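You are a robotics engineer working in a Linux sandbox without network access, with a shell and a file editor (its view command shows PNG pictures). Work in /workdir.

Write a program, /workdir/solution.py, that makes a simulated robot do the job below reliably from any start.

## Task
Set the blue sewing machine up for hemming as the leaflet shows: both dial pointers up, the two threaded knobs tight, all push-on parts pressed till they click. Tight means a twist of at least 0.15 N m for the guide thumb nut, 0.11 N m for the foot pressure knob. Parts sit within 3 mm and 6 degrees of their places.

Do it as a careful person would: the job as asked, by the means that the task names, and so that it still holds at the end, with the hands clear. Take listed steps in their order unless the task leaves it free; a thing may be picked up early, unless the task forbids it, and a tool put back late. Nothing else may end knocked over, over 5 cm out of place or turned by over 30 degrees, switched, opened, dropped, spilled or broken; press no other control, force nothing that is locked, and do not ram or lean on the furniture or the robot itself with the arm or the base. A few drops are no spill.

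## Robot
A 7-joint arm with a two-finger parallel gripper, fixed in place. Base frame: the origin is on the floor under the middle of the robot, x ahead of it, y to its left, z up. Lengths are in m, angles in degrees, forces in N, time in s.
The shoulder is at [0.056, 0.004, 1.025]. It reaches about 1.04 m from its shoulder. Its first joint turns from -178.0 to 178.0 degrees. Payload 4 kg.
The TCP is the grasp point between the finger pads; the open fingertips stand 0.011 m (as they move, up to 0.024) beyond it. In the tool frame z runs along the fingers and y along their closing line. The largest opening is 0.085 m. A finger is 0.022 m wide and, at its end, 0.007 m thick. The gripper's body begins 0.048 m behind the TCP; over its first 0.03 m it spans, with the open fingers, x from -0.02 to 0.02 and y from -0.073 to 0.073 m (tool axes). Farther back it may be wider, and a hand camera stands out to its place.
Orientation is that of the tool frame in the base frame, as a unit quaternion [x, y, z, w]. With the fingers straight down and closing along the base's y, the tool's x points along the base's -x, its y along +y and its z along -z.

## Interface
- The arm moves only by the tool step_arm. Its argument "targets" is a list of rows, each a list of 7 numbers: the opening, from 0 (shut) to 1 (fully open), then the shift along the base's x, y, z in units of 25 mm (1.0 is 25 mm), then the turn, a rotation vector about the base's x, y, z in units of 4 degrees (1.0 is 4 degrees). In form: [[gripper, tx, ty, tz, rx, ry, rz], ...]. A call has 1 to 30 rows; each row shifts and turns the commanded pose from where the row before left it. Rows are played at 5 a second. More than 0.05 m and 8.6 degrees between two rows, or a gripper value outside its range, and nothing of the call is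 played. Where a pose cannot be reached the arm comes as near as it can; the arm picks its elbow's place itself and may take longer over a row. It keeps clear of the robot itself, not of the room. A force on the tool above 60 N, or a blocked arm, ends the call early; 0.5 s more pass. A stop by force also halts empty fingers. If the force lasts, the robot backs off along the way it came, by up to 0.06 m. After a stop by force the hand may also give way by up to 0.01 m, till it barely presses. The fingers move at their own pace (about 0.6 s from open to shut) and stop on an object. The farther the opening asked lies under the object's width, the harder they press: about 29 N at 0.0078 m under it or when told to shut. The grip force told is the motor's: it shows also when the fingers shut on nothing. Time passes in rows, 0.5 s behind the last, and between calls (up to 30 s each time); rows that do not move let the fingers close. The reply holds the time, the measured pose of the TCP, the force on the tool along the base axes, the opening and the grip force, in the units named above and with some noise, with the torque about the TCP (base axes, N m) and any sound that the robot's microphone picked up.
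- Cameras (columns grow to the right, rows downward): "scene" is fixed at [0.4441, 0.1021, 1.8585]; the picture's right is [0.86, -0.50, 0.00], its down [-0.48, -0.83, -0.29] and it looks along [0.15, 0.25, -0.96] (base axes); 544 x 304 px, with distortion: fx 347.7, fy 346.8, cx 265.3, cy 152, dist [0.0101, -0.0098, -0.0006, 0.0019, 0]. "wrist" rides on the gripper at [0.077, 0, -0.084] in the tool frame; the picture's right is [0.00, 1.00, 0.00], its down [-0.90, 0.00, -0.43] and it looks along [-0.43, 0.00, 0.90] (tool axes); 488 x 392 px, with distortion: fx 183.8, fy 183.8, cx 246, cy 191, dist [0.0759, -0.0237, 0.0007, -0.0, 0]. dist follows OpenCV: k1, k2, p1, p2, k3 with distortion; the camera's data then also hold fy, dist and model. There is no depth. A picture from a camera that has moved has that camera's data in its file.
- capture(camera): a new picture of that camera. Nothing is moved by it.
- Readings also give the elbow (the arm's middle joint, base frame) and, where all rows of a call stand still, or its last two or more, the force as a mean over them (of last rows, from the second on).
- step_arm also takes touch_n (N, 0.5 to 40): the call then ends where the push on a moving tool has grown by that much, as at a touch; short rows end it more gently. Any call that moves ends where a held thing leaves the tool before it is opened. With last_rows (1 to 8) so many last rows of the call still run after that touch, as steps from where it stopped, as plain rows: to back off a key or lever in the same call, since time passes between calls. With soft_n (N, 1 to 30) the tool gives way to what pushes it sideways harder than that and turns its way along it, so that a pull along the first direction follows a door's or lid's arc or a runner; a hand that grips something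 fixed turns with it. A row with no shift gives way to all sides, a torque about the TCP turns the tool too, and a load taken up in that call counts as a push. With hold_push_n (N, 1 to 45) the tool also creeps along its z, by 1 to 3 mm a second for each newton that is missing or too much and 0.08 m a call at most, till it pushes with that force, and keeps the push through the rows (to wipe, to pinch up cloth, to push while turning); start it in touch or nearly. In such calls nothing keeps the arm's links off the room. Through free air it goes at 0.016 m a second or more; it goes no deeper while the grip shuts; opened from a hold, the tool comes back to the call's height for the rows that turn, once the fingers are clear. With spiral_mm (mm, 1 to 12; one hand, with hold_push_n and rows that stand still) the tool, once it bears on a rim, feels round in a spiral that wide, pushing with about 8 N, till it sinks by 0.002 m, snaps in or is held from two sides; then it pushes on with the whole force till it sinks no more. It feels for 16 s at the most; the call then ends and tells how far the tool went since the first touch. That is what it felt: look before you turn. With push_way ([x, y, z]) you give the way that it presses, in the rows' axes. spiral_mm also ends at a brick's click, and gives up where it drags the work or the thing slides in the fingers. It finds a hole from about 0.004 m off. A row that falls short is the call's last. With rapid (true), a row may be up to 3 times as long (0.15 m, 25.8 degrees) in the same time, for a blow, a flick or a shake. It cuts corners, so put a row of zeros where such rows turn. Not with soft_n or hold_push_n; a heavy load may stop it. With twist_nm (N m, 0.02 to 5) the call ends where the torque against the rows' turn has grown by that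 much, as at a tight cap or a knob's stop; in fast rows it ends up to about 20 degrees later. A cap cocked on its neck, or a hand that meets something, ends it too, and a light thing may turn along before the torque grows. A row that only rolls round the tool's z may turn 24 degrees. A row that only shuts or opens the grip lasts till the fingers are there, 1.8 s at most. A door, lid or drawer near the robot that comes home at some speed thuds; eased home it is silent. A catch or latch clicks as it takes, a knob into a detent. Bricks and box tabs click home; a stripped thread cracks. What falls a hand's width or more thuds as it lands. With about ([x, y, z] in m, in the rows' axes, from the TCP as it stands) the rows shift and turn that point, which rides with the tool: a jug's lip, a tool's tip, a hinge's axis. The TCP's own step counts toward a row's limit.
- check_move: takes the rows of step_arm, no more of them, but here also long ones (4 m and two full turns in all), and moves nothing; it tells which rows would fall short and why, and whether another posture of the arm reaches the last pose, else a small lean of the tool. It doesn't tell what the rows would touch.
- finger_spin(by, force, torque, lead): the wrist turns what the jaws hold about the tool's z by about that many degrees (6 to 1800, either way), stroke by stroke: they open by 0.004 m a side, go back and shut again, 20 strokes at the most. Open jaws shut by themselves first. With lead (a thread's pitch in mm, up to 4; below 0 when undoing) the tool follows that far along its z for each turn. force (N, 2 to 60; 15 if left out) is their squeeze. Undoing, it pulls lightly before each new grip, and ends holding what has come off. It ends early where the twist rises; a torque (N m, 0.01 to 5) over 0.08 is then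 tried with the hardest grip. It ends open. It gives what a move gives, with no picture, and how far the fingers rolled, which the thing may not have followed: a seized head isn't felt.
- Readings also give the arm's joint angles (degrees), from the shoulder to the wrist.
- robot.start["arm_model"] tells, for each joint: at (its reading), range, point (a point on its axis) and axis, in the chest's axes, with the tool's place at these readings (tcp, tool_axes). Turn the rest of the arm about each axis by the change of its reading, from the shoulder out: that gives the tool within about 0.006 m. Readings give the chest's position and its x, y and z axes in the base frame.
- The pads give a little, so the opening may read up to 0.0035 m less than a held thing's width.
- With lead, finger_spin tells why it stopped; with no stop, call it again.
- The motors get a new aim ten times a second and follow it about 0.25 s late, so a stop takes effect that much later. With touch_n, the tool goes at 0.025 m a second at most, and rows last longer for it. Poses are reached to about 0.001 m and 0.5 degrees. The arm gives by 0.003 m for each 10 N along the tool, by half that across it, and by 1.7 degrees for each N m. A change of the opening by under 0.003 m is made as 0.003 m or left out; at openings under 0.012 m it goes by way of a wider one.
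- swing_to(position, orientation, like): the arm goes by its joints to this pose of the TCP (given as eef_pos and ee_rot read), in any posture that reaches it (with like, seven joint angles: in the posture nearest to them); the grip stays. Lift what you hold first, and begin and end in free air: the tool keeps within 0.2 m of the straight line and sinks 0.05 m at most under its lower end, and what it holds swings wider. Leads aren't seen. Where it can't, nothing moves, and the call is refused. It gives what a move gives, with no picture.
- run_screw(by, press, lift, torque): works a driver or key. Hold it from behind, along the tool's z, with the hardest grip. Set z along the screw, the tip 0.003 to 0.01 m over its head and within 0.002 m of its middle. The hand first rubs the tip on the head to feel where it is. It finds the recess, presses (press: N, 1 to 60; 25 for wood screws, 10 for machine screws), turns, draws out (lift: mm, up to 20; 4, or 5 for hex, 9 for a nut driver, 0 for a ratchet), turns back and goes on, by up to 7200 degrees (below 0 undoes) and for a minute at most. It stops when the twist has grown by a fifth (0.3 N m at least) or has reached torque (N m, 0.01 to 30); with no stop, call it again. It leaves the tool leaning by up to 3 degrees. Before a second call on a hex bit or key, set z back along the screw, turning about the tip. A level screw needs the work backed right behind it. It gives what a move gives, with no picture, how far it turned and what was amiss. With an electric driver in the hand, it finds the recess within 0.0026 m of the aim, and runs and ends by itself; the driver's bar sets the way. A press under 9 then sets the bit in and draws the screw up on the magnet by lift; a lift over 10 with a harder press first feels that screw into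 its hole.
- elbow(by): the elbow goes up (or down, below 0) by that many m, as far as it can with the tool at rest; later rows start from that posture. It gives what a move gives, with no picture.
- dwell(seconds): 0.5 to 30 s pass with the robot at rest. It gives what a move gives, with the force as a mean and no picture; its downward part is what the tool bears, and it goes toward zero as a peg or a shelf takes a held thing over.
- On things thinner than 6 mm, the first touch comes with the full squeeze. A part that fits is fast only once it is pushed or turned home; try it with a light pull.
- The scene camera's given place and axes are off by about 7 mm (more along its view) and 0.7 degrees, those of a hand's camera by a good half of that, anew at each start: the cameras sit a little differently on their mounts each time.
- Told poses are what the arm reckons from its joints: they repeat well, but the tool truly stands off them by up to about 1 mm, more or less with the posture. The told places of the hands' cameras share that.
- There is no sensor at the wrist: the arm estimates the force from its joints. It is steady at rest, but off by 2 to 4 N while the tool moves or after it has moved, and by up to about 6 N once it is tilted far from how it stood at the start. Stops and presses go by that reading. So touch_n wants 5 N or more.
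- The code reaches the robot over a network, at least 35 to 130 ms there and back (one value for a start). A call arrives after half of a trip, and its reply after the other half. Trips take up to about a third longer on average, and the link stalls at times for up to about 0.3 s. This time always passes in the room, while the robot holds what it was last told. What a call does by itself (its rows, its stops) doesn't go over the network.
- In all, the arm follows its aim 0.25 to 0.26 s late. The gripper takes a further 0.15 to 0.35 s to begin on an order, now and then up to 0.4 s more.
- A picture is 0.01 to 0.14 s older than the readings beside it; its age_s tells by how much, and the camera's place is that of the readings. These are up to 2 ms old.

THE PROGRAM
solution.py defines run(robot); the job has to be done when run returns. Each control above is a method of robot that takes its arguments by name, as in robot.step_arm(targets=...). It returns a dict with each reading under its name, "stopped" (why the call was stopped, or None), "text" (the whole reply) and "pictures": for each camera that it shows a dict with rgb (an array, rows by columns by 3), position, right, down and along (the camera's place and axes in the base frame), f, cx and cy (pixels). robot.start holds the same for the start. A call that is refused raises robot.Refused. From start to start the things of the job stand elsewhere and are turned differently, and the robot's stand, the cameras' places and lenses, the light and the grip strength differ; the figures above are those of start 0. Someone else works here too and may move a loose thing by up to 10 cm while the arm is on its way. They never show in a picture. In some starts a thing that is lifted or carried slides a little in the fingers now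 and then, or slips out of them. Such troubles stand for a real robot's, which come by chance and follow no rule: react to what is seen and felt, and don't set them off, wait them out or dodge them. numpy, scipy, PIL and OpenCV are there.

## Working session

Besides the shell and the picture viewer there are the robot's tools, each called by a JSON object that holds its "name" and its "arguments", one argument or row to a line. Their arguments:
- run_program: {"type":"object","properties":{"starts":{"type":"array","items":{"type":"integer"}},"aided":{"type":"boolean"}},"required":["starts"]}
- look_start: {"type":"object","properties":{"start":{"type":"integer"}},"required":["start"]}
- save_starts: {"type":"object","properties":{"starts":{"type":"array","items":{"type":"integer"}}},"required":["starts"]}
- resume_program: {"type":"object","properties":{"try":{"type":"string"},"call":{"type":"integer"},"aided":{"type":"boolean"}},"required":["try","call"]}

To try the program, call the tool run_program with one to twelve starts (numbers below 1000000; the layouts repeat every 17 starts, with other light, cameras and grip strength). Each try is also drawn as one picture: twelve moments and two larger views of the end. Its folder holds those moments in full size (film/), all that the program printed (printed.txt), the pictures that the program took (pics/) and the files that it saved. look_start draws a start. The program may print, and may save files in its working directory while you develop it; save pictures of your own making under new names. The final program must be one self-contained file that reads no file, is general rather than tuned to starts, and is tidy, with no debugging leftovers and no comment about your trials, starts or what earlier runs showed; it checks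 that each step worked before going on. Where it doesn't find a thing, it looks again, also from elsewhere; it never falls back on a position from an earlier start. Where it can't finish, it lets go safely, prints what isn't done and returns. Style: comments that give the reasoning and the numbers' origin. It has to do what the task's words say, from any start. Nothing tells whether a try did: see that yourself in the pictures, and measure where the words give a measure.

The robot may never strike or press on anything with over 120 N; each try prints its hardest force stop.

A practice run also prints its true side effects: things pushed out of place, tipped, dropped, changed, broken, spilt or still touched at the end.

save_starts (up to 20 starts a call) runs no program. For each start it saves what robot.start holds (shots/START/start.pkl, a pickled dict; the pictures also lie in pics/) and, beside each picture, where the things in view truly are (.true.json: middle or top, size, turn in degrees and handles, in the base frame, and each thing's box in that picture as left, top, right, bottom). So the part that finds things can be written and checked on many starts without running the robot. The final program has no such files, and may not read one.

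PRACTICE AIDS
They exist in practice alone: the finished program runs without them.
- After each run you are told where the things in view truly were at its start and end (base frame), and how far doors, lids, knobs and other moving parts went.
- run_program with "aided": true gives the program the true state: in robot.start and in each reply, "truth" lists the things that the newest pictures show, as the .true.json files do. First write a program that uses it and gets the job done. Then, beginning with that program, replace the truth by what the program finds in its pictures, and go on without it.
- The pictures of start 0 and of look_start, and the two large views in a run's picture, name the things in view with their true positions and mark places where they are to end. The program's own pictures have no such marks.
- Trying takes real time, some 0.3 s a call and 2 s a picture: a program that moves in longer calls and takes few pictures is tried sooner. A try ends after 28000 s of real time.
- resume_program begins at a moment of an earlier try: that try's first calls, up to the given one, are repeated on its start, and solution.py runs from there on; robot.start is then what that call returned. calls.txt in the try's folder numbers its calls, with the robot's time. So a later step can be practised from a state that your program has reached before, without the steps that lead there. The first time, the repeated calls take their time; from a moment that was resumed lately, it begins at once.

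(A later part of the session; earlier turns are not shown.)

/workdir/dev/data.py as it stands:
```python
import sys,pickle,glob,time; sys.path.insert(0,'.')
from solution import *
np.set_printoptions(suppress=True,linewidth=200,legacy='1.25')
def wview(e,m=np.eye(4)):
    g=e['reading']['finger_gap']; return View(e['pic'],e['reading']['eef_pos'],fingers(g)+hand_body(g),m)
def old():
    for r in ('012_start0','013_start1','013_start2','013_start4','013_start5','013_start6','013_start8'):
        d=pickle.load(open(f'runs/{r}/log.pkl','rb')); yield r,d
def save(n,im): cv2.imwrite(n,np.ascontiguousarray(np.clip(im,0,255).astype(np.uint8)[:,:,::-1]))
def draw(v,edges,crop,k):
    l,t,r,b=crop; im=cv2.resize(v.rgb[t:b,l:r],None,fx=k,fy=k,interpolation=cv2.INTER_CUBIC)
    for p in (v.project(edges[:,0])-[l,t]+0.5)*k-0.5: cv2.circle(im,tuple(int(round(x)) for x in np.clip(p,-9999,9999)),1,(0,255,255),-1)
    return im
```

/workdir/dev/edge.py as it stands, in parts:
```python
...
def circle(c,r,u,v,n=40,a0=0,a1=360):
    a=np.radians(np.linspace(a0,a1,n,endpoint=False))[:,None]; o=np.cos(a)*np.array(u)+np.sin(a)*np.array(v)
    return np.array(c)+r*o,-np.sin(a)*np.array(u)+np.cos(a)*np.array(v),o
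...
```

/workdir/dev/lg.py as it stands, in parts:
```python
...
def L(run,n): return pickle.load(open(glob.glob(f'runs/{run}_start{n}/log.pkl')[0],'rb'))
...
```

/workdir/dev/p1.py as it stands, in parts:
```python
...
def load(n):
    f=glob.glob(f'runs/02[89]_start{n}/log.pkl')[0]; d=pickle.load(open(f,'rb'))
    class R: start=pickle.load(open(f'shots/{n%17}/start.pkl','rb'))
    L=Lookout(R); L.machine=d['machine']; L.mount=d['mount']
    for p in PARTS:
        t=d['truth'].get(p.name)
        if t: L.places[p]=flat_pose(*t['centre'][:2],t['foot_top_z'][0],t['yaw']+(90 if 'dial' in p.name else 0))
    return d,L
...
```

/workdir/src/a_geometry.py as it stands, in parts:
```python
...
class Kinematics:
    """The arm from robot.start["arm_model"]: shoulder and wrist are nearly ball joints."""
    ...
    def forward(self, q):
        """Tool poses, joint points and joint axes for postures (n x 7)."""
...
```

```bash
cd /workdir && export OMP_NUM_THREADS=1 OPENBLAS_NUM_THREADS=1; ls runs runs/034* | head -80; cat dev/di.py; cat dev/sw2.py; cat dev/lg.py; cat dev/no.py
```

```text
runs:
002_start1
003_start0
004_start0
005_start0
006_start0
007_start0
008_start0
009_start0
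010_start0
011_start0
012_start0
013_start1
013_start2
013_start4
013_start5
013_start6
013_start8
014_start0
015_start0
016_start0
017_start0
018_start0
019_start0
020_start0
021_start0
022_start0
023_start0
024_start0
025_start0
026_start0
027_start0
028_start17
028_start18
028_start19
028_start20
028_start21
028_start22
028_start23
028_start24
028_start25
028_start26
028_start27
028_start28
029_start29
029_start30
029_start31
029_start32
029_start33
030_start5
031_start17
031_start22
031_start26
031_start27
031_start30
032_start18
032_start19
032_start20
032_start21
032_start23
032_start24
032_start25
032_start28
032_start29
032_start31
032_start32
032_start33
033_start17
033_start18
033_start20
033_start22
033_start23
033_start26
034_start34
034_start35
034_start36
034_start37
034_start38
034_start39
034_start40
# di.py run : pointer angles of the seated dials from all later pictures; in-hand turn
from lg import *
T=[]
for f in sorted(glob.glob(f'runs/{sys.argv[1]}_start*/log.pkl')):
    d=pickle.load(open(f,'rb')); n=f.split('start')[1][:-8]; M=d['machine']; s=n
    for p in (LENGTH_DIAL,STITCH_DIAL):
        P=M@p.seat; r=[]
        for e in d['log']:
            if p.name in e['fitted']:
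                eye=np.array(e['pic']['position'])
                if angle_between(eye-P[:3,3],P[:3,2])<68 and np.linalg.norm(eye-P[:3,3])<.3:
                    v=wview(e,d['mount'])
                    if v.sees(moved(P,p.look.edges)[:,0]).mean()<.8: continue
                    Q,sh=align([v],lambda eye:p.look.edges,P,freedom(.002,.002,0,0,0,0.15),(),(3,2,1.5,1.5)); r.append(f"{heading((inverse(P)@Q)[:3,0]):+.1f}({sh:.1f})")
                    if len(r)==1:
                        c=v.project(apply(Q,[[0,0,.018]]))[0].astype(int); l,u=np.clip(c-45,0,[398,302]); T.append(cv2.resize(draw(v,moved(P,p.look.edges),(l,u,l+90,u+90),3),(200,200)))
        s+=f" | {p.name[:3]} "+' '.join(r[:3])
    print(s)
while len(T)%6: T.append(T[0]*0)
save('v/a.png',np.vstack([np.hstack(T[k:k+6]) for k in range(0,len(T),6)]))
from lg import *
rows=[]
for f in sorted(glob.glob(f'runs/03[24]_start*/log.pkl')):
    d=pickle.load(open(f,'rb')); n=f.split('start')[1][:-8]; C=d['calls']; K=Kinematics(d['start']); M=d['machine']; Mi=inverse(M)
    S=[s.placed(M) for s in MACHINE+FITTINGS+FURNITURE]
    for a,c in zip(C,C[1:]):
        if c['c']=='swing_to' and a['c']=='swing_to' and 'stopped' not in c['text']:
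            dq=np.abs(c['q']-a['q']); q=np.linspace(a['q'],c['q'],20); T=K.forward(q)[0]; P=T[:,:3,3]
            sh=np.linspace(0,1,20)[:,None]; bul=np.linalg.norm(P-P[0]-sh*(P[-1]-P[0]),axis=1).max(); sink=P[[0,-1],2].min()-P[:,2].min()
            ex=c['t']-a['t']-0.75-max(dq[4:].max()/20,dq[:4].max()/22)
            pts=apply(T,cloud(hand_body(c['gap']),.02))
            rows.append((ex,n,round(c['t']),a['q'].round().astype(int).tolist(),c['q'].round().astype(int).tolist(),round(bul*1e3),round(sink*1e3),round(distance_to(S,pts).min()*1e3),round((pts[...,2].min()-TABLE)*1e3),round(K.link_clearance(S,q).min()*1e3),c['ff']>15))
rows.sort(key=lambda r:-r[0]); print(len(rows),np.percentile([r[0] for r in rows],[5,50,90,95]))
for r in rows[:26]: print(f"{r[0]:.1f}",*r[1:])
A=np.array([[r[0],*r[5:10]] for r in rows]); ok=A[A[:,0]<.4]; print('ok pct',np.percentile(ok[:,1:],[0,5,50,95,100],axis=0).round())
# lg.py run start part [stack-regex] : calls of one part, in the machine frame
from data import *
import re
byname={p.name:p for p in PARTS+(RACK,)}
def L(run,n): return pickle.load(open(glob.glob(f'runs/{run}_start{n}/log.pkl')[0],'rb'))
def tr(e,name):
    return next((t for t in e['truth'] or [] if t['name']==name),None)
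def short(t):
    t=re.sub(r'; the commanded pose.*','',t); return t.replace('the force on the tool changed by as much as was asked','touch').replace('stopped in row','stop')[:110]
if __name__=='__main__':
    d=L(*sys.argv[1:3]); Mi=inverse(d['machine']); name=[k for k in byname if sys.argv[3] in k][0]; rx=sys.argv[4] if len(sys.argv)>4 else ''
    t0,t1=map(float,sys.argv[5:7]) if len(sys.argv)>5 else (0,1e9)
    ev=[(c['t'],0,c) for c in d['calls'] if c['part']==name]+[(e['reading']['time_s'],1,dict(e,i=i)) for i,e in enumerate(d['log']) if e['part']==name]
    for t,k,c in sorted(ev,key=lambda x:x[:2]):
        if not re.search(rx,c['tag'] if k else c['stack']) or not t0<=t<=t1: continue
        if k:
            T=tr(c,name); print(f"   pic{c['i']}",T and ((apply(Mi,T['centre'])*1e3).round(1),round(wrap(T['yaw']-heading(d['machine'][:3,0]))),T['tilt']))
        elif c['c']!='dwell':
            o=' '.join(f'{k[:5]}={v}' for k,v in c['opt'].items() if k not in('push_way','about'))
            print(f"{t:.0f} {c['stack'].split('/')[-1][:6]} {c['c'][:2]}{c['n']} {o}",(apply(Mi,c['tool'][:3,3])*1e3).round(1),'F',(np.array(c['F'])@Mi[:3,:3].T).round(0).astype(int),f"Tz{c['T'][2]:.2f} g{c['gap']*1e3:.1f}",short(c['text']))
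# no.py run [starts] : notes of each try, short
from lg import *
for f in sorted(glob.glob(f'runs/{sys.argv[1]}_start*/log.pkl')):
    n=f.split('start')[1][:-8]
    if len(sys.argv)>2 and n not in sys.argv[2:]: continue
    d=pickle.load(open(f,'rb')); out=[]; last=None
    for l in d['lines']:
        w=l.split()
        if w[1] in('HEIGHT','TURN'):
            k=' '.join(w[2:-1]); out.append((f"| {k.split()[-1] if k!='wound bobbin' else 'bob'} " if k!=last else '')+w[-1]); last=k
        elif w[1]!='REFUSED': out.append('\n   '+l[:90]); last=None
    print(n,f"g{np.median([c['ff'] for c in d['calls'] if c['ff']>15]):.0f}",' '.join(out))
```

```bash
cd /workdir && export OMP_NUM_THREADS=1 OPENBLAS_NUM_THREADS=1; python3 dev/di.py 034 2>&1 | head -50
```

```text
34 | len -0.4(0.7) +1.2(0.7) +1.5(0.6) | sti -0.2(0.8)
35 | len -20.0(0.8) -18.8(0.6) | sti -1.6(0.7) -0.4(0.5)
36 | len -5.5(0.5) | sti +2.0(0.6)
37 | len +0.9(0.5) +17.5(0.7) +14.1(0.6) | sti -1.2(0.6)
38 | len +0.7(0.7) -1.0(0.6) +0.9(0.6) | sti -1.3(0.6)
39 | len -0.7(0.7) | sti -0.5(0.7)
40 | len +17.0(0.6) | sti -2.7(0.7) -6.0(0.6)
41 | len +0.5(0.7) -0.9(0.6) +1.4(0.6) | sti -1.8(0.7)
42 | len +15.6(0.7) | sti -3.0(0.7)
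43 | len +0.6(0.7) -2.5(0.6) +1.6(0.6) | sti -1.1(0.7)
44 | len  | sti 
45 | len -0.2(0.8) -2.7(0.7) -0.0(0.6) | sti -1.5(0.7)
```

```bash
cd /workdir && ls runs/034_start37 runs/034_start37/film | head -40; cat runs/034_start37/printed.txt | head -30; cat dev/data.py; python3 dev/no.py 034
```

```text
runs/034_start37:
calls.txt
film
film.png
log.pkl
pics
printed.txt
solution.py

runs/034_start37/film:
00_0s.png
01_36s.png
02_84s.png
03_168s.png
04_274s.png
05_385s.png
06_588s.png
07_816s.png
08_1025s.png
09_1199s.png
10_1502s.png
11_1704s.png
The machine is set up.
import sys,pickle,glob,time; sys.path.insert(0,'.')
from solution import *
np.set_printoptions(suppress=True,linewidth=200,legacy='1.25')
def wview(e,m=np.eye(4)):
    g=e['reading']['finger_gap']; return View(e['pic'],e['reading']['eef_pos'],fingers(g)+hand_body(g),m)
def old():
    for r in ('012_start0','013_start1','013_start2','013_start4','013_start5','013_start6','013_start8'):
        d=pickle.load(open(f'runs/{r}/log.pkl','rb')); yield r,d
def save(n,im): cv2.imwrite(n,np.ascontiguousarray(np.clip(im,0,255).astype(np.uint8)[:,:,::-1]))
def draw(v,edges,crop,k):
    l,t,r,b=crop; im=cv2.resize(v.rgb[t:b,l:r],None,fx=k,fy=k,interpolation=cv2.INTER_CUBIC)
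    for p in (v.project(edges[:,0])-[l,t]+0.5)*k-0.5: cv2.circle(im,tuple(int(round(x)) for x in np.clip(p,-9999,9999)),1,(0,255,255),-1)
    return im
34 g29 | case -0.5 | bob -0.5 | guide -0.2 | nut 5.7 0.1 -0.3 -0.2 | dial -1.3 | dial 2.5 | cover -0.5 | knob 6.1 0.1 0.0
35 g36 | case 0.6 
   213 TROUBLE wound bobbin it slipped out of the fingers 
   233 SIGHT wound bobbin 3 [-150. -160.    0.] t0 s0.85 | bob 0.4 | guide 3.4 2.7 3.0 2.0 | nut 6.4 0.4 0.6 | dial 1.4 
   874 DIAL clicked -20.0 | dial 1.2 | cover 0.2 | knob 6.6 0.9 0.6 
   1706 TROUBLE hemming thread spool it slipped out of the fingers 
   1727 SIGHT hemming thread spool 3 [ 170. -127.   15.] t90 s0.36 
   1858 SIGHT hemming thread spool 18 [ 169. -131.   15.] t90 s0.44 
   1962 TROUBLE hemming thread spool something lies where it was to be put down 
   2026 TROUBLE hemming thread spool something lies where it was to be put down 
   2081 TROUBLE hemming thread spool it has shifted 
   2137 SIGHT hemming thread spool 3 [  55. -244.    0.] t0 s0.89
36 g26 | case -0.0 | bob -0.3 | guide 2.1 | nut 5.9 -0.1 -0.2 
   749 TROUBLE length dial it was not where it had been seen 
   774 SIGHT length dial 3 [ 269. -181.    0.] t0 s0.54 | dial 7.4 
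   852 DIAL clicked 15.0 | dial 1.1 | cover -0.4 | knob 5.7 0.1 -0.1
37 g40 | case 0.1 | bob -0.3 | guide 0.0 | nut 6.1 0.4 0.1 | dial -0.2 | dial 1.5 | cover -0.2 | knob 6.3 0.5 1.1
38 g28 
   145 TROUBLE bobbin case the fingers did not get hold of it 
   165 SIGHT bobbin case 3 [-443. -184.    0.] t0 s0.82 | case -0.5 | bob -0.5 | guide 2.0 | nut 5.5 -0.0 -0.3 | dial -0.3 | dial 0.5 | cover -0.5 | knob 6.0 -0.1 -0.1
39 g42 | case -0.3 | bob -0.3 | guide 3.3 1.4 
   389 TROUBLE guide thumb nut the hand met something on its way | nut 5.6 0.0 -0.4 -0.4 | dial 3.7 | dial -1.7 | cover -0.6 | knob 5.9 0.0 -0.1 
   1493 TROUBLE tension wheel the fingers did not get hold of it 
   1518 SIGHT tension wheel 3 [245. -33.   0.] t0 s0.65
40 g28 | case -0.2 | bob -0.1 | guide 2.4 | nut 5.8 -0.2 -0.3 | dial -0.9 
   854 DIAL clicked 17.5 | dial -0.8 
   977 TROUBLE top cover it slipped out of the fingers 
   999 SIGHT top cover 3 [ -30. -221.    0.] t0 s0.93 | cover -0.5 | knob 6.2 -0.1 -0.0 
   1579 TROUBLE spool pin it slipped out of the fingers 
   1598 SIGHT spool pin 3 [-270. -103.   10.] t96 s0.59 
   1755 TROUBLE hemming thread spool it slipped out of the fingers 
   1782 SIGHT hemming thread spool 3 [282.  88.  15.] t90 s0.45 
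   1860 SIGHT hemming thread spool 3 [261.  29.   0.] t0 s0.94
41 g32 | case -0.0 
   213 TROUBLE wound bobbin the fingers did not get hold of it 
   233 SIGHT wound bobbin 3 [-316. -180.    0.] t0 s0.92 | bob -0.1 
   320 TROUBLE bobbin cover it slipped out of the fingers 
   343 SIGHT bobbin cover 3 [-185.   15.    0.] t0 s0.63 
   404 TROUBLE bobbin cover the hand cannot get at it 
   404 TROUBLE bobbin cover the hand cannot get at it 
   404 TROUBLE bobbin cover the hand cannot get at it 
   404 TROUBLE bobbin cover the hand cannot get at it 
   404 TROUBLE bobbin cover the hand cannot get at it 
   404 TROUBLE bobbin cover the hand cannot get at it 
   404 TROUBLE bobbin cover the hand cannot get at it | guide 0.2 | nut 6.0 0.0 0.1 | dial -1.8 | dial 1.4 | cover -0.1 | knob 6.3 0.3 -0.0 
   1796 TROUBLE spool cap it slipped out of the fingers 
   1819 SIGHT spool cap 3 [257. 178.   0.] t0 s0.85
42 g32 | case -0.3 | bob -0.5 | guide 2.5 | nut 5.7 0.3 -0.1 -0.1 | dial -4.3 
   864 DIAL clicked 20.0 | dial 3.3 | cover -0.3 | knob 6.0 -0.0 -0.0
43 g30 | case 0.4 | bob 0.2 | guide 2.1 | nut 6.5 0.7 0.5 | dial -2.9 | dial 1.5 
   886 TROUBLE small handwheel it slipped out of the fingers 
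   918 SIGHT small handwheel 3 [190.   7.   0.] t0 s0.73 | cover 0.4 | knob 6.6 0.8 0.9 
   1606 TROUBLE spool pin it slipped out of the fingers 
   1629 SIGHT spool pin 3 [-214.   44.   29.] t96 s0.46 
   1681 TROUBLE spool pin the fingers did not get hold of it 
   1709 SIGHT spool pin 3 [-184. -117.   65.] t96 s0.33 
   1820 SIGHT spool pin 17 [ 135. -192.   10.] t96 s0.56
44 g26 | case -0.7 | bob -0.8 
   387 TROUBLE hem guide the arm met something on its way
45 g36 | case 0.0 | bob 0.1 | guide 0.1 | nut 6.2 0.2 0.2 | dial -0.2 | dial 0.5 | cover 0.1 | knob 6.6 0.5 0.2 0.3
```

View /workdir/v/a.png

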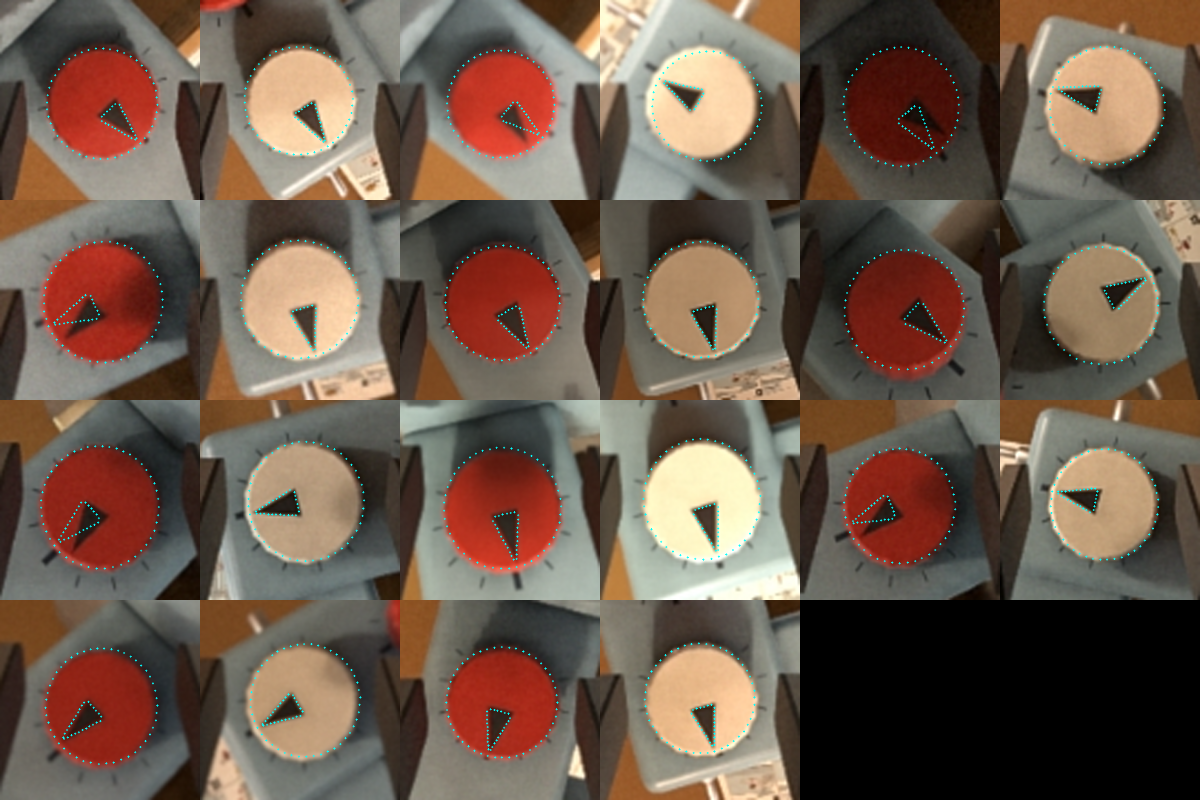

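```bash
cd /workdir && export OMP_NUM_THREADS=1 OPENBLAS_NUM_THREADS=1; cd dev; cat > k.py <<'E'
from lg import *
for n in range(34,46):
    d=L('034',n); print(n,int(abs(d['machine'][0,3])*1e5)%6,end='; ')
E
cd ..; python3 dev/k.py; echo; python3 dev/lg.py 034 37 length insert$; python3 dev/lg.py 034 35 "thread spool" "" 1860 2140 | grep -v travel | head -60
```

```text
34 3; 35 1; 36 0; 37 0; 38 5; 39 2; 40 0; 41 4; 42 0; 43 5; 44 2; 45 2; 
   pic25 (array([ 74.5, -90.1,  98.5]), 0, 90)
769 insert st4  [ 64.6 -92.4 103. ] F [-1 -1  2] Tz-0.19 g43.0 
770 insert st1  [ 64.9 -92.8 103.2] F [-3 -6  6] Tz-0.14 g43.0 
771 insert st6 touch=7 [ 65.4 -93.4 102.7] F [-2 -1  2] Tz-0.21 g43.0 stop 3: touch
774 insert st10 hold_=25 spira=4 [ 63.4 -82.8 107.4] F [-1  1  0] Tz-0.41 g43.0 the tool went since the first touch: [0.006, 0.0088, 0.0047] stop 10: it sank and bears again, or is held from
775 insert st1  [ 66.1 -88.5 105.6] F [0 7 7] Tz-0.22 g43.0 
776 insert st1  [ 65.5 -90.5 104.6] F [ 0  6 11] Tz-0.26 g43.0 
777 insert st6 touch=7 [ 65.7 -90.1 104.1] F [0 3 0] Tz-0.11 g43.0 stop 3: touch
787 insert st10 hold_=25 spira=7 [ 65.8 -70.1 103.3] F [ 0  2 -2] Tz-0.20 g43.7 the tool went since the first touch: [0.0093, 0.0092, -0.0018] heard: snap stop 10: it sank and bears again, o
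788 insert st1  [ 66.1 -69.7 104.2] F [0 4 2] Tz-0.24 g47.9 
790 insert st2  [  65.8 -105.5  102.8] F [ 0  4 -1] Tz-0.36 g48.3 
1890 pick st1  [ 59.9 -82.7 278.7] F [0 0 2] Tz-0.15 g40.8 
   pic70 (array([ 178.5, -104.9,   17. ]), -20, 90)
1908 pick st3  [ 178.5 -105.3   40.6] F [0 0 3] Tz-0.14 g40.8 
1909 pick st1  [ 178.4 -103.8   40.7] F [ 0 -1  2] Tz-0.12 g40.8 
1910 pick st3 touch=8 [ 179.8 -104.    29. ] F [-1  1  4] Tz0.03 g40.8 
1911 pick st1  [ 179.  -103.9   29. ] F [0 0 4] Tz-0.04 g31.2 
1912 pick st3  [ 179.6 -103.9   84.1] F [0 1 1] Tz-0.11 g31.2 
1922 put_do st2  [  55.4 -234.7   41.3] F [ 0 -1  2] Tz0.07 g31.2 
1923 put_do st1  [  55.3 -234.8   41.1] F [ 0 -1  2] Tz0.07 g31.2 
1924 put_do st4 touch=6 [  54.5 -234.7   31.7] F [0 0 3] Tz0.05 g31.2 stop 4: touch
1925 put_do st1  [  53.8 -235.4   31.5] F [1 0 2] Tz0.05 g36.0 
1926 put_do st3  [  53.7 -235.3   71.4] F [0 0 0] Tz-0.11 g36.0 
1938 pick st1  [  46.8 -229.9   85. ] F [0 0 3] Tz-0.21 g41.3 
   pic71 (array([  54.5, -236. ,   17. ]), 60, 90)
1940 pick st3  [  46.5 -230.9   41. ] F [1 1 4] Tz-0.19 g41.3 
1941 pick st1  [  46.5 -230.9   42. ] F [1 1 2] Tz-0.33 g41.3 
1942 pick st4 touch=8 [  46.5 -230.9   29.4] F [2 1 3] Tz-0.33 g41.3 
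1943 pick st1  [  46.5 -230.9   29.5] F [2 1 3] Tz-0.31 g31.2 
1944 pick st3  [  46.1 -231.2   85. ] F [1 1 2] Tz-0.39 g31.2 
1961 put_do st2  [  55.  -249.3   50. ] F [0 0 3] Tz0.02 g31.2 
1962 put_do st4 touch=6 [  55.3 -249.1   50. ] F [-1  0  2] Tz-0.11 g31.2 stop 3: touch
1963 get_cl st3  [  54.6 -248.7   89.6] F [ 2  0 -1] Tz-0.15 g31.2 
1979 put_do st3  [  47.9 -231.    41. ] F [2 1 4] Tz-0.21 g31.2 
1980 put_do st1  [  46.5 -230.    41.3] F [2 0 3] Tz-0.18 g31.2 
1981 put_do st4 touch=6 [  46.2 -231.5   29.3] F [1 1 5] Tz-0.18 g31.2 
1983 put_do st1  [  46.1 -231.5   28.5] F [1 1 4] Tz-0.16 g35.2 
1984 put_do st3  [  46.8 -230.9   84. ] F [1 2 1] Tz-0.36 g35.2 
2003 pick st1  [  49.7 -232.8   86. ] F [1 1 2] Tz-0.20 g40.4 
   pic72 (array([  64.6, -242. ,   17. ]), 60, 90)
2006 pick st3  [  50.4 -232.9   44. ] F [1 1 3] Tz-0.16 g40.4 
2007 pick st1  [  51.1 -233.7   42.9] F [1 1 3] Tz-0.13 g40.4 
2008 pick st3 touch=8 [  50.  -233.3   30.7] F [0 0 4] Tz-0.12 g40.4 
2009 pick st1  [  49.8 -233.6   30.7] F [1 0 3] Tz-0.18 g31.6 
2010 pick st3  [  49.7 -233.2   86.2] F [1 1 0] Tz-0.27 g31.6 
2024 put_do st2  [  62.2 -247.5   48.8] F [ 0 -1  7] Tz-0.06 g31.6 
2025 put_do st1  [  62.4 -247.6   48.8] F [ 0  0 10] Tz-0.01 g31.6 
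2026 put_do st4 touch=6 [  63.3 -248.2   48.7] F [ 1 -1  3] Tz-0.05 g31.6 stop 3: touch
2028 get_cl st3  [  62.8 -249.6   88.2] F [1 0 0] Tz-0.05 g31.6 
2034 put_do st2  [  58.5 -249.3   48.4] F [ 0 -2  8] Tz-0.03 g31.6 
2034 put_do st1  [  58.5 -249.1   48.4] F [-1 -2 11] Tz-0.01 g31.6 
2035 put_do st4 touch=6 [  59.3 -249.5   48.3] F [ 1 -2  3] Tz-0.01 g31.6 stop 2: touch
2036 get_cl st3  [  59.3 -250.4   88.6] F [ 0 -2 -1] Tz-0.30 g31.6 
2039 put_do st2  [  59.5 -249.9   48.3] F [ 0 -1  5] Tz-0.07 g31.6 
2040 put_do st1  [  59.6 -249.9   48.3] F [1 0 8] Tz-0.07 g31.6 
2041 put_do st4 touch=6 [  59.6 -249.9   48.2] F [0 0 2] Tz-0.16 g31.6 stop 2: touch
2042 get_cl st3  [  58.6 -250.4   88.2] F [ 1 -1 -1] Tz-0.33 g31.6 
2056 put_do st3  [  49.8 -233.2   43.3] F [1 0 3] Tz0.01 g31.6 
2057 put_do st1  [  49.8 -233.5   43. ] F [1 0 3] Tz-0.01 g31.6 
2058 put_do st4 touch=6 [  50.6 -233.1   31.4] F [ 1 -1  8] Tz-0.14 g31.6 
2060 put_do st1  [  50.5 -233.2   31.5] F [2 0 3] Tz-0.19 g35.2 
2061 put_do st3  [  51.  -232.5   84.7] F [1 2 1] Tz-0.25 g35.2 
2080 pick st1  [  47.9 -232.1   84.9] F [2 2 4] Tz-0.34 g40.4 
   pic73 (array([  67.6, -242. ,   17. ]), 56, 90)
   pic74 (array([  67.6, -242. ,   17. ]), 56, 90)
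2090 pick st3  [  59.8 -236.8   42.6] F [1 1 3] Tz-0.10 g40.4 
2091 pick st1  [  60.1 -236.8   43.5] F [1 1 2] Tz-0.21 g40.4 
2092 pick st4 touch=8 [  59.1 -236.6   30.9] F [0 0 4] Tz-0.13 g40.4 
2094 pick st1  [  59.2 -236.7   32.1] F [0 0 4] Tz-0.16 g32.0 
2095 pick st3  [  59.5 -236.9   86.5] F [1 1 1] Tz-0.35 g32.0 
2110 put_do st2  [  54.3 -249.8   53.1] F [ 2 -1  3] Tz-0.02 g32.0 
```

```bash
cd /workdir && export OMP_NUM_THREADS=1 OPENBLAS_NUM_THREADS=1; python3 dev/sw2.py; python3 dev/lg.py 034 44 guide "" 360 420; python3 - <<'E'
import pickle,glob,collections
c=collections.Counter()
for f in glob.glob('runs/034_start*/log.pkl'):
    d=pickle.load(open(f,'rb'))
    for l in d['lines']:
        if 'REFUSED' in l: c[l.split(' ',2)[2]]+=1
    c['swings']+=sum(x['c']=='swing_to' for x in d['calls'])
print(c)
E
grep -h -i "refus" runs/034_start3*/calls.txt | cut -c1-400 | head -5; head -c 1200 runs/034_start44/calls.txt
```

```text
474 [-0.09090909  0.03818182  0.1735      0.42525   ]
3.3 41 17 [-10, 12, 2, 72, -1, 85, 134] [28, 7, -3, 104, -4, 54, 17] 43 0 100 314 42 False
3.3 25 20 [-101, 12, -1, 72, 0, 85, -102] [-98, 26, 0, 77, -16, 76, 92] 6 0 100 315 42 False
2.2 43 1936 [58, 55, 3, 32, 33, 100, -97] [-5, 31, 1, 50, -37, 101, 89] 58 3 72 287 42 True
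1.8 38 914 [-43, 12, 4, 72, -1, 85, -144] [-70, 70, -2, 35, -73, 92, 10] 71 0 50 213 42 True
1.7 42 838 [-78, 12, 2, 72, 0, 85, 62] [-38, 38, -2, 129, 82, 60, 70] 69 0 34 110 42 True
1.5 23 196 [54, 40, -1, 100, -23, 51, 5] [64, 45, 2, 80, 35, 72, -124] 42 2 32 76 42 True
1.4 43 960 [-26, 55, -1, 65, -28, 84, 134] [-44, 60, 1, 106, -81, 93, 77] 56 1 78 103 42 True
1.3 37 831 [7, 36, 4, 100, 8, 22, -20] [-14, 22, -2, 116, -93, 55, -62] 102 5 90 120 42 True
1.2 24 853 [20, 12, -4, 72, 1, 85, -36] [-6, 21, 0, 133, -98, 47, -51] 106 0 64 189 42 True
1.2 43 186 [-2, 40, 4, 44, -35, 80, 65] [54, 33, 0, 71, 36, 84, -106] 70 25 40 290 42 True
1.1 34 1022 [-1, 53, -2, 56, -4, 84, -60] [-18, 77, -4, 18, -62, 105, -10] 47 2 66 148 42 True
1.1 41 1017 [22, 12, -2, 72, 0, 85, -36] [-10, 21, 2, 136, -96, 50, -46] 96 0 77 178 42 True
0.8 40 205 [76, 51, 1, 74, 36, 70, -122] [64, 45, 1, 79, 35, 72, -124] 4 0 30 124 42 True
0.8 41 1158 [2, 36, 0, 69, 0, 75, 132] [2, 45, 0, 81, 0, 54, 132] 6 0 100 102 42 True
0.8 37 1492 [13, 71, 3, 19, 8, 85, -68] [25, 52, 3, 20, 9, 103, -66] 13 0 39 132 42 True
0.7 38 1520 [5, 54, -3, 34, 33, 112, -120] [-43, 22, -1, 74, -19, 53, 35] 50 7 71 290 42 True
0.6 38 773 [-65, 48, 1, 77, -38, 65, -32] [-82, 52, 2, 95, -75, 78, -66] 25 0 59 107 42 True
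0.6 36 955 [-36, 55, 3, 15, 34, 102, -72] [-69, 53, -2, 31, -15, 104, -43] 36 2 58 285 42 True
0.6 18 774 [34, 43, -1, 63, -3, 51, 8] [16, 48, 1, 118, -106, 63, 2] 118 9 36 80 42 True
0.6 34 1783 [-14, 39, -9, 101, -38, 53, 126] [41, 24, 2, 65, 30, 71, -60] 71 0 59 125 42 True
0.5 40 1485 [20, 34, -46, 114, 49, 42, 107] [26, 12, -3, 72, 1, 85, 92] 62 0 41 133 42 True
0.5 21 759 [-66, 52, 4, 74, -38, 65, -32] [-84, 49, 5, 94, -72, 83, -69] 24 0 75 89 42 True
0.5 20 847 [2, 12, -1, 72, 0, 85, -124] [-1, 31, 1, 108, -73, 90, -33] 82 22 100 266 42 True
0.4 32 173 [39, 35, -3, 110, -9, 42, -7] [49, 28, -2, 115, 49, 53, -132] 37 0 30 82 42 True
0.4 39 869 [-59, 11, -32, 115, 99, 2, 96] [-86, 18, -76, 111, 34, 45, 145] 57 0 51 286 42 True
0.4 43 794 [-38, 51, -14, 66, -12, 106, 150] [53, 39, -4, 130, 80, 62, 69] 100 6 51 107 42 True
ok pct [[  2.   0.  22.  39.  23.]
 [  6.   0.  25.  73.  42.]
 [ 23.   0.  51. 150.  42.]
 [ 79.   5. 100. 325.  42.]
 [118.  27. 100. 377.  42.]]
361 put_do st3  [ 231.1 -134.8   62.9] F [ 1 -1  0] Tz-0.13 g61.2 
364 pick st1  [ 231.1 -134.6   62.9] F [ 1 -1 -1] Tz-0.09 g12.8 
366 travel st2  [ 231.  -134.9  112.8] F [1 0 0] Tz-0.18 g12.8 
369 travel sw0  [ 232.7 -139.7   86.4] F [ 1 -1  0] Tz0.07 g12.8 
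370 travel st1  [ 231.3 -140.4   87.8] F [1 1 1] Tz0.06 g12.8 
371 travel st1  [ 232.2 -140.6   86.7] F [1 0 2] Tz0.12 g12.8 
   pic21 (array([ 256.1, -110.9,    8.4]), 45, 0)
373 pick st3  [ 232.4 -139.2   42.9] F [-1  0 -1] Tz0.11 g12.8 
374 pick st1  [ 232.9 -138.9   44.5] F [0 0 0] Tz0.11 g12.8 
376 pick st4 touch=8 [ 232.9 -139.2   31.4] F [1 0 1] Tz0.24 g12.8 
377 pick st1  [ 232.8 -139.3   31.5] F [1 0 2] Tz0.21 g4.0 
378 pick st3  [ 232.3 -139.3   86.2] F [ 1 -2 -1] Tz-0.03 g4.0 
382 travel sw0  [ 210.  -170.2  120.4] F [ 2  0 -1] Tz0.21 g4.0 
387 travel sw0  [ 198.2 -139.2  135.5] F [ 8 -2  2] Tz-0.10 g4.0 stops so far: 1 stopped: the arm was blocked (hand on something outside)
392 travel st4  [ 195.1 -138.5  235.9] F [-1 -3 -1] Tz0.46 g4.0 stops so far: 1
398 travel sw0  [238.1 -95.2 126.3] F [0 0 0] Tz0.06 g4.0 stops so far: 1
400 travel st2  [238.8 -94.9  75.9] F [ 1 -1 -1] Tz0.18 g4.0 stops so far: 1
400 travel st1  [239. -95.  77.] F [ 0 -2 -1] Tz0.15 g4.0 stops so far: 1
401 travel st1  [237.8 -94.5  75.6] F [ 0 -2 -1] Tz0.18 g4.0 stops so far: 1
402 put_do st2  [238.5 -95.7  48.6] F [ 1 -2 -1] Tz0.37 g4.0 stops so far: 1
403 put_do st1  [239.1 -94.4  48.3] F [ 1 -1  0] Tz0.26 g4.0 stops so far: 1
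404 put_do st4 touch=6 [238.3 -95.   36. ] F [ 1 -1  0] Tz0.33 g4.0 stops so far: 1
406 put_do st1  [238.3 -95.   36.1] F [ 1 -1  1] Tz0.31 g7.9 stops so far: 1
407 put_do st3  [238.6 -95.3  75.9] F [ 0 -2  0] Tz0.11 g7.9 stops so far: 1
Counter({'swings': 1110, 'swing_to it found no way there; nothing moved': 31, 'step_arm row 1 steps farther than a row can; nothing moved': 2})
1 0.1 s capture
2 10.8 s swing_to
3 12.0 s dwell
4 12.1 s capture
5 15.4 s swing_to
6 16.2 s step_arm
7 17.1 s step_arm
8 18.2 s dwell
9 18.3 s capture
10 21.1 s swing_to
11 22.0 s step_arm
12 22.9 s step_arm
13 24.0 s dwell
14 24.2 s capture
15 27.6 s swing_to
16 28.4 s step_arm
17 29.4 s step_arm
18 30.5 s dwell
19 30.7 s capture
20 33.7 s swing_to
21 35.2 s step_arm
22 36.1 s step_arm
23 37.2 s dwell
24 37.4 s capture
25 41.3 s swing_to
26 42.9 s step_arm
27 43.7 s step_arm
28 44.8 s dwell
29 45.0 s capture
30 48.4 s step_arm
31 51.3 s swing_to
32 52.4 s step_arm
33 53.2 s step_arm
34 54.4 s dwell
35 54.5 s capture
36 57.6 s swing_to
37 59.4 s step_arm
38 60.3 s step_arm
39 61.4 s dwell
40 61.6 s capture
41 65.4 s swing_to
42 66.2 s step_arm
43 67.1 s step_arm
44 68.2 s dwell
45 68.4 s capture
46 71.4 s swing_to
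47 72.2 s step_arm
48 73.3 s dwell
49 73.5 s capture
50 78.1 s swing_to
51 79.0 s step_arm
52 79.8 s step_arm
53 81.0 s dwell
54 81.1 s capture
55 87.1 s swing_to
56 88.0 s step_arm
57 88.8 s step_arm
58 90.0 s dwell
59 90.1 s capture
60 93.0 s step_arm
61 104.9 s swing_to
62 105.9 s step_arm
63 106.7 s step_arm
64 107.9 s dwell
65 108.0 s capture
66 112.1 s swing_to
67 
```

```bash
cd /workdir && export OMP_NUM_THREADS=1 OPENBLAS_NUM_THREADS=1; cat > dev/sw3.py <<'E'
from lg import *
rows=[]
for f in sorted(glob.glob(f'runs/03[24]_start*/log.pkl')):
    d=pickle.load(open(f,'rb')); n=f.split('start')[1][:-8]; C=d['calls']; K=Kinematics(d['start'])
    for a,c in zip(C,C[1:]):
        if c['c']=='swing_to' and a['c']=='swing_to' and 'stopped' not in c['text'] and c['t']>30:
            dq=np.abs(c['q']-a['q']); q=np.linspace(a['q'],c['q'],41); T=K.forward(q)[0]; P=T[:,:3,3]
            v=np.linalg.norm(np.diff(P,axis=0),axis=1)*40; w=np.degrees(Rotation.from_matrix(T[1:,:3,:3]@np.swapaxes(T[:-1,:3,:3],1,2)).magnitude())*40
            rows.append((c['t']-a['t'],dq[:4].max(),dq[4:].max(),v.mean(),v.max(),w.mean(),c['ff']>15,int(n),c['t']))
A=np.array(rows)
import matplotlib; matplotlib.use('Agg'); import matplotlib.pyplot as plt
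fig,ax=plt.subplots(2,2,figsize=(12,9))
for a,x,l in zip(ax.flat,(np.maximum(A[:,1],A[:,2]),A[:,3],A[:,5],np.maximum(A[:,1]/22,A[:,2]/20)),('maxdq','len','rot','mix')):
    a.scatter(x,A[:,0],c=A[:,6],s=6,cmap='coolwarm'); a.set_title(l)
plt.savefig('v/a.png',dpi=90)
ex=A[:,0]-0.75-np.maximum(A[:,1]/22,A[:,2]/20)
for r,e in zip(A[np.argsort(-ex)[:16]],np.sort(ex)[::-1]): print(round(e,1),r.round(2))
d=L('034',44)
for c in d['calls']:
    if 378<c['t']<393: print(c['t'],c['c'],c['q'].round(),c['pos'])
E
python3 dev/sw3.py
```

```text
Traceback (most recent call last):
  File "/workdir/dev/sw3.py", line 11, in <module>
    import matplotlib; matplotlib.use('Agg'); import matplotlib.pyplot as plt
    ^^^^^^^^^^^^^^^^^
ModuleNotFoundError: No module named 'matplotlib'
```

```bash
cd /workdir && export OMP_NUM_THREADS=1 OPENBLAS_NUM_THREADS=1; python3 - <<'E'
s=open('dev/sw3.py').read()
i=s.index('import matplotlib'); j=s.index("ex=A[:,0]")
s=s[:i]+'''ims=[]
for x,l in zip((np.maximum(A[:,1],A[:,2]),A[:,3],A[:,5],np.maximum(A[:,1]/22,A[:,2]/20)),('maxdq','len','rot','mix')):
    im=np.full((360,500,3),255,np.uint8)
    for u,t,h in zip(x/x.max()*480,A[:,0],A[:,6]): cv2.circle(im,(int(u),int(350-t*25)),2,(255,0,0) if h else (0,0,255),-1)
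    cv2.putText(im,f'{l} max {x.max():.2f}',(10,20),0,.6,(0,0,0)); ims.append(im)
save('v/a.png',np.vstack([np.hstack(ims[:2]),np.hstack(ims[2:])]))
'''+s[j:]
open('dev/sw3.py','w').write(s)
E
python3 dev/sw3.py
```

```text
2.2 [  12.3    63.3   186.8     0.36    0.45  161.38    1.     43.   1936.5 ]
1.8 [ 10.2   58.2  153.7    0.35   0.43 146.03   1.    38.   914.5 ]
1.7 [  6.6   57.2   82.     0.31   0.56 138.77   1.    42.   837.8 ]
1.5 [  8.7   20.2  129.2    0.24   0.33 110.18   1.    23.   196.5 ]
1.4 [  5.    41.2   57.5    0.15   0.25 126.76   1.    43.   960.5 ]
1.3 [  7.1   20.7  100.6    0.34   0.48 153.02   1.    37.   831.4 ]
1.2 [  6.9   61.1   98.3    0.31   0.51 142.23   1.    24.   853.3 ]
1.2 [ 10.5   55.7  171.2    0.33   0.55 127.7    1.    43.   185.8 ]
1.1 [   4.8    38.3    58.1     0.19    0.23   80.92    1.     34.   1021.8 ]
1.1 [   6.6    63.7    95.7     0.3     0.51  141.72    1.     41.   1017.4 ]
0.8 [  2.1   12.1    2.8    0.13   0.14  15.41   1.    40.   205.4 ]
0.8 [   2.6    12.3    21.5     0.15    0.16    0.02    1.     41.   1158.4 ]
0.8 [   2.4    18.4    17.7     0.26    0.27   10.43    1.     37.   1491.9 ]
0.7 [   9.2    47.9   154.4     0.31    0.47  122.92    1.     38.   1520.4 ]
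0.6 [  3.2   17.8   36.6    0.08   0.13  83.26   1.    38.   773.  ]
0.6 [  3.8   32.2   48.8    0.17   0.28  57.72   1.    36.   955.2 ]
378.1 step_arm [ 17.  40.   1. 100. -39.  40. -76.] None
381.6 swing_to [ 18.  33.   1. 106. -38.  41. -77.] [0.47164791629727637, 0.2576780666241779, 0.859646082796631]
387.4 swing_to [47. 53.  2. 63. 20. 88. 18.] [0.2946173284992041, 0.5326402246853208, 0.9151503739010685]
391.8 step_arm [ 48.  48.   2.  56.  22. 100.  23.] None
```

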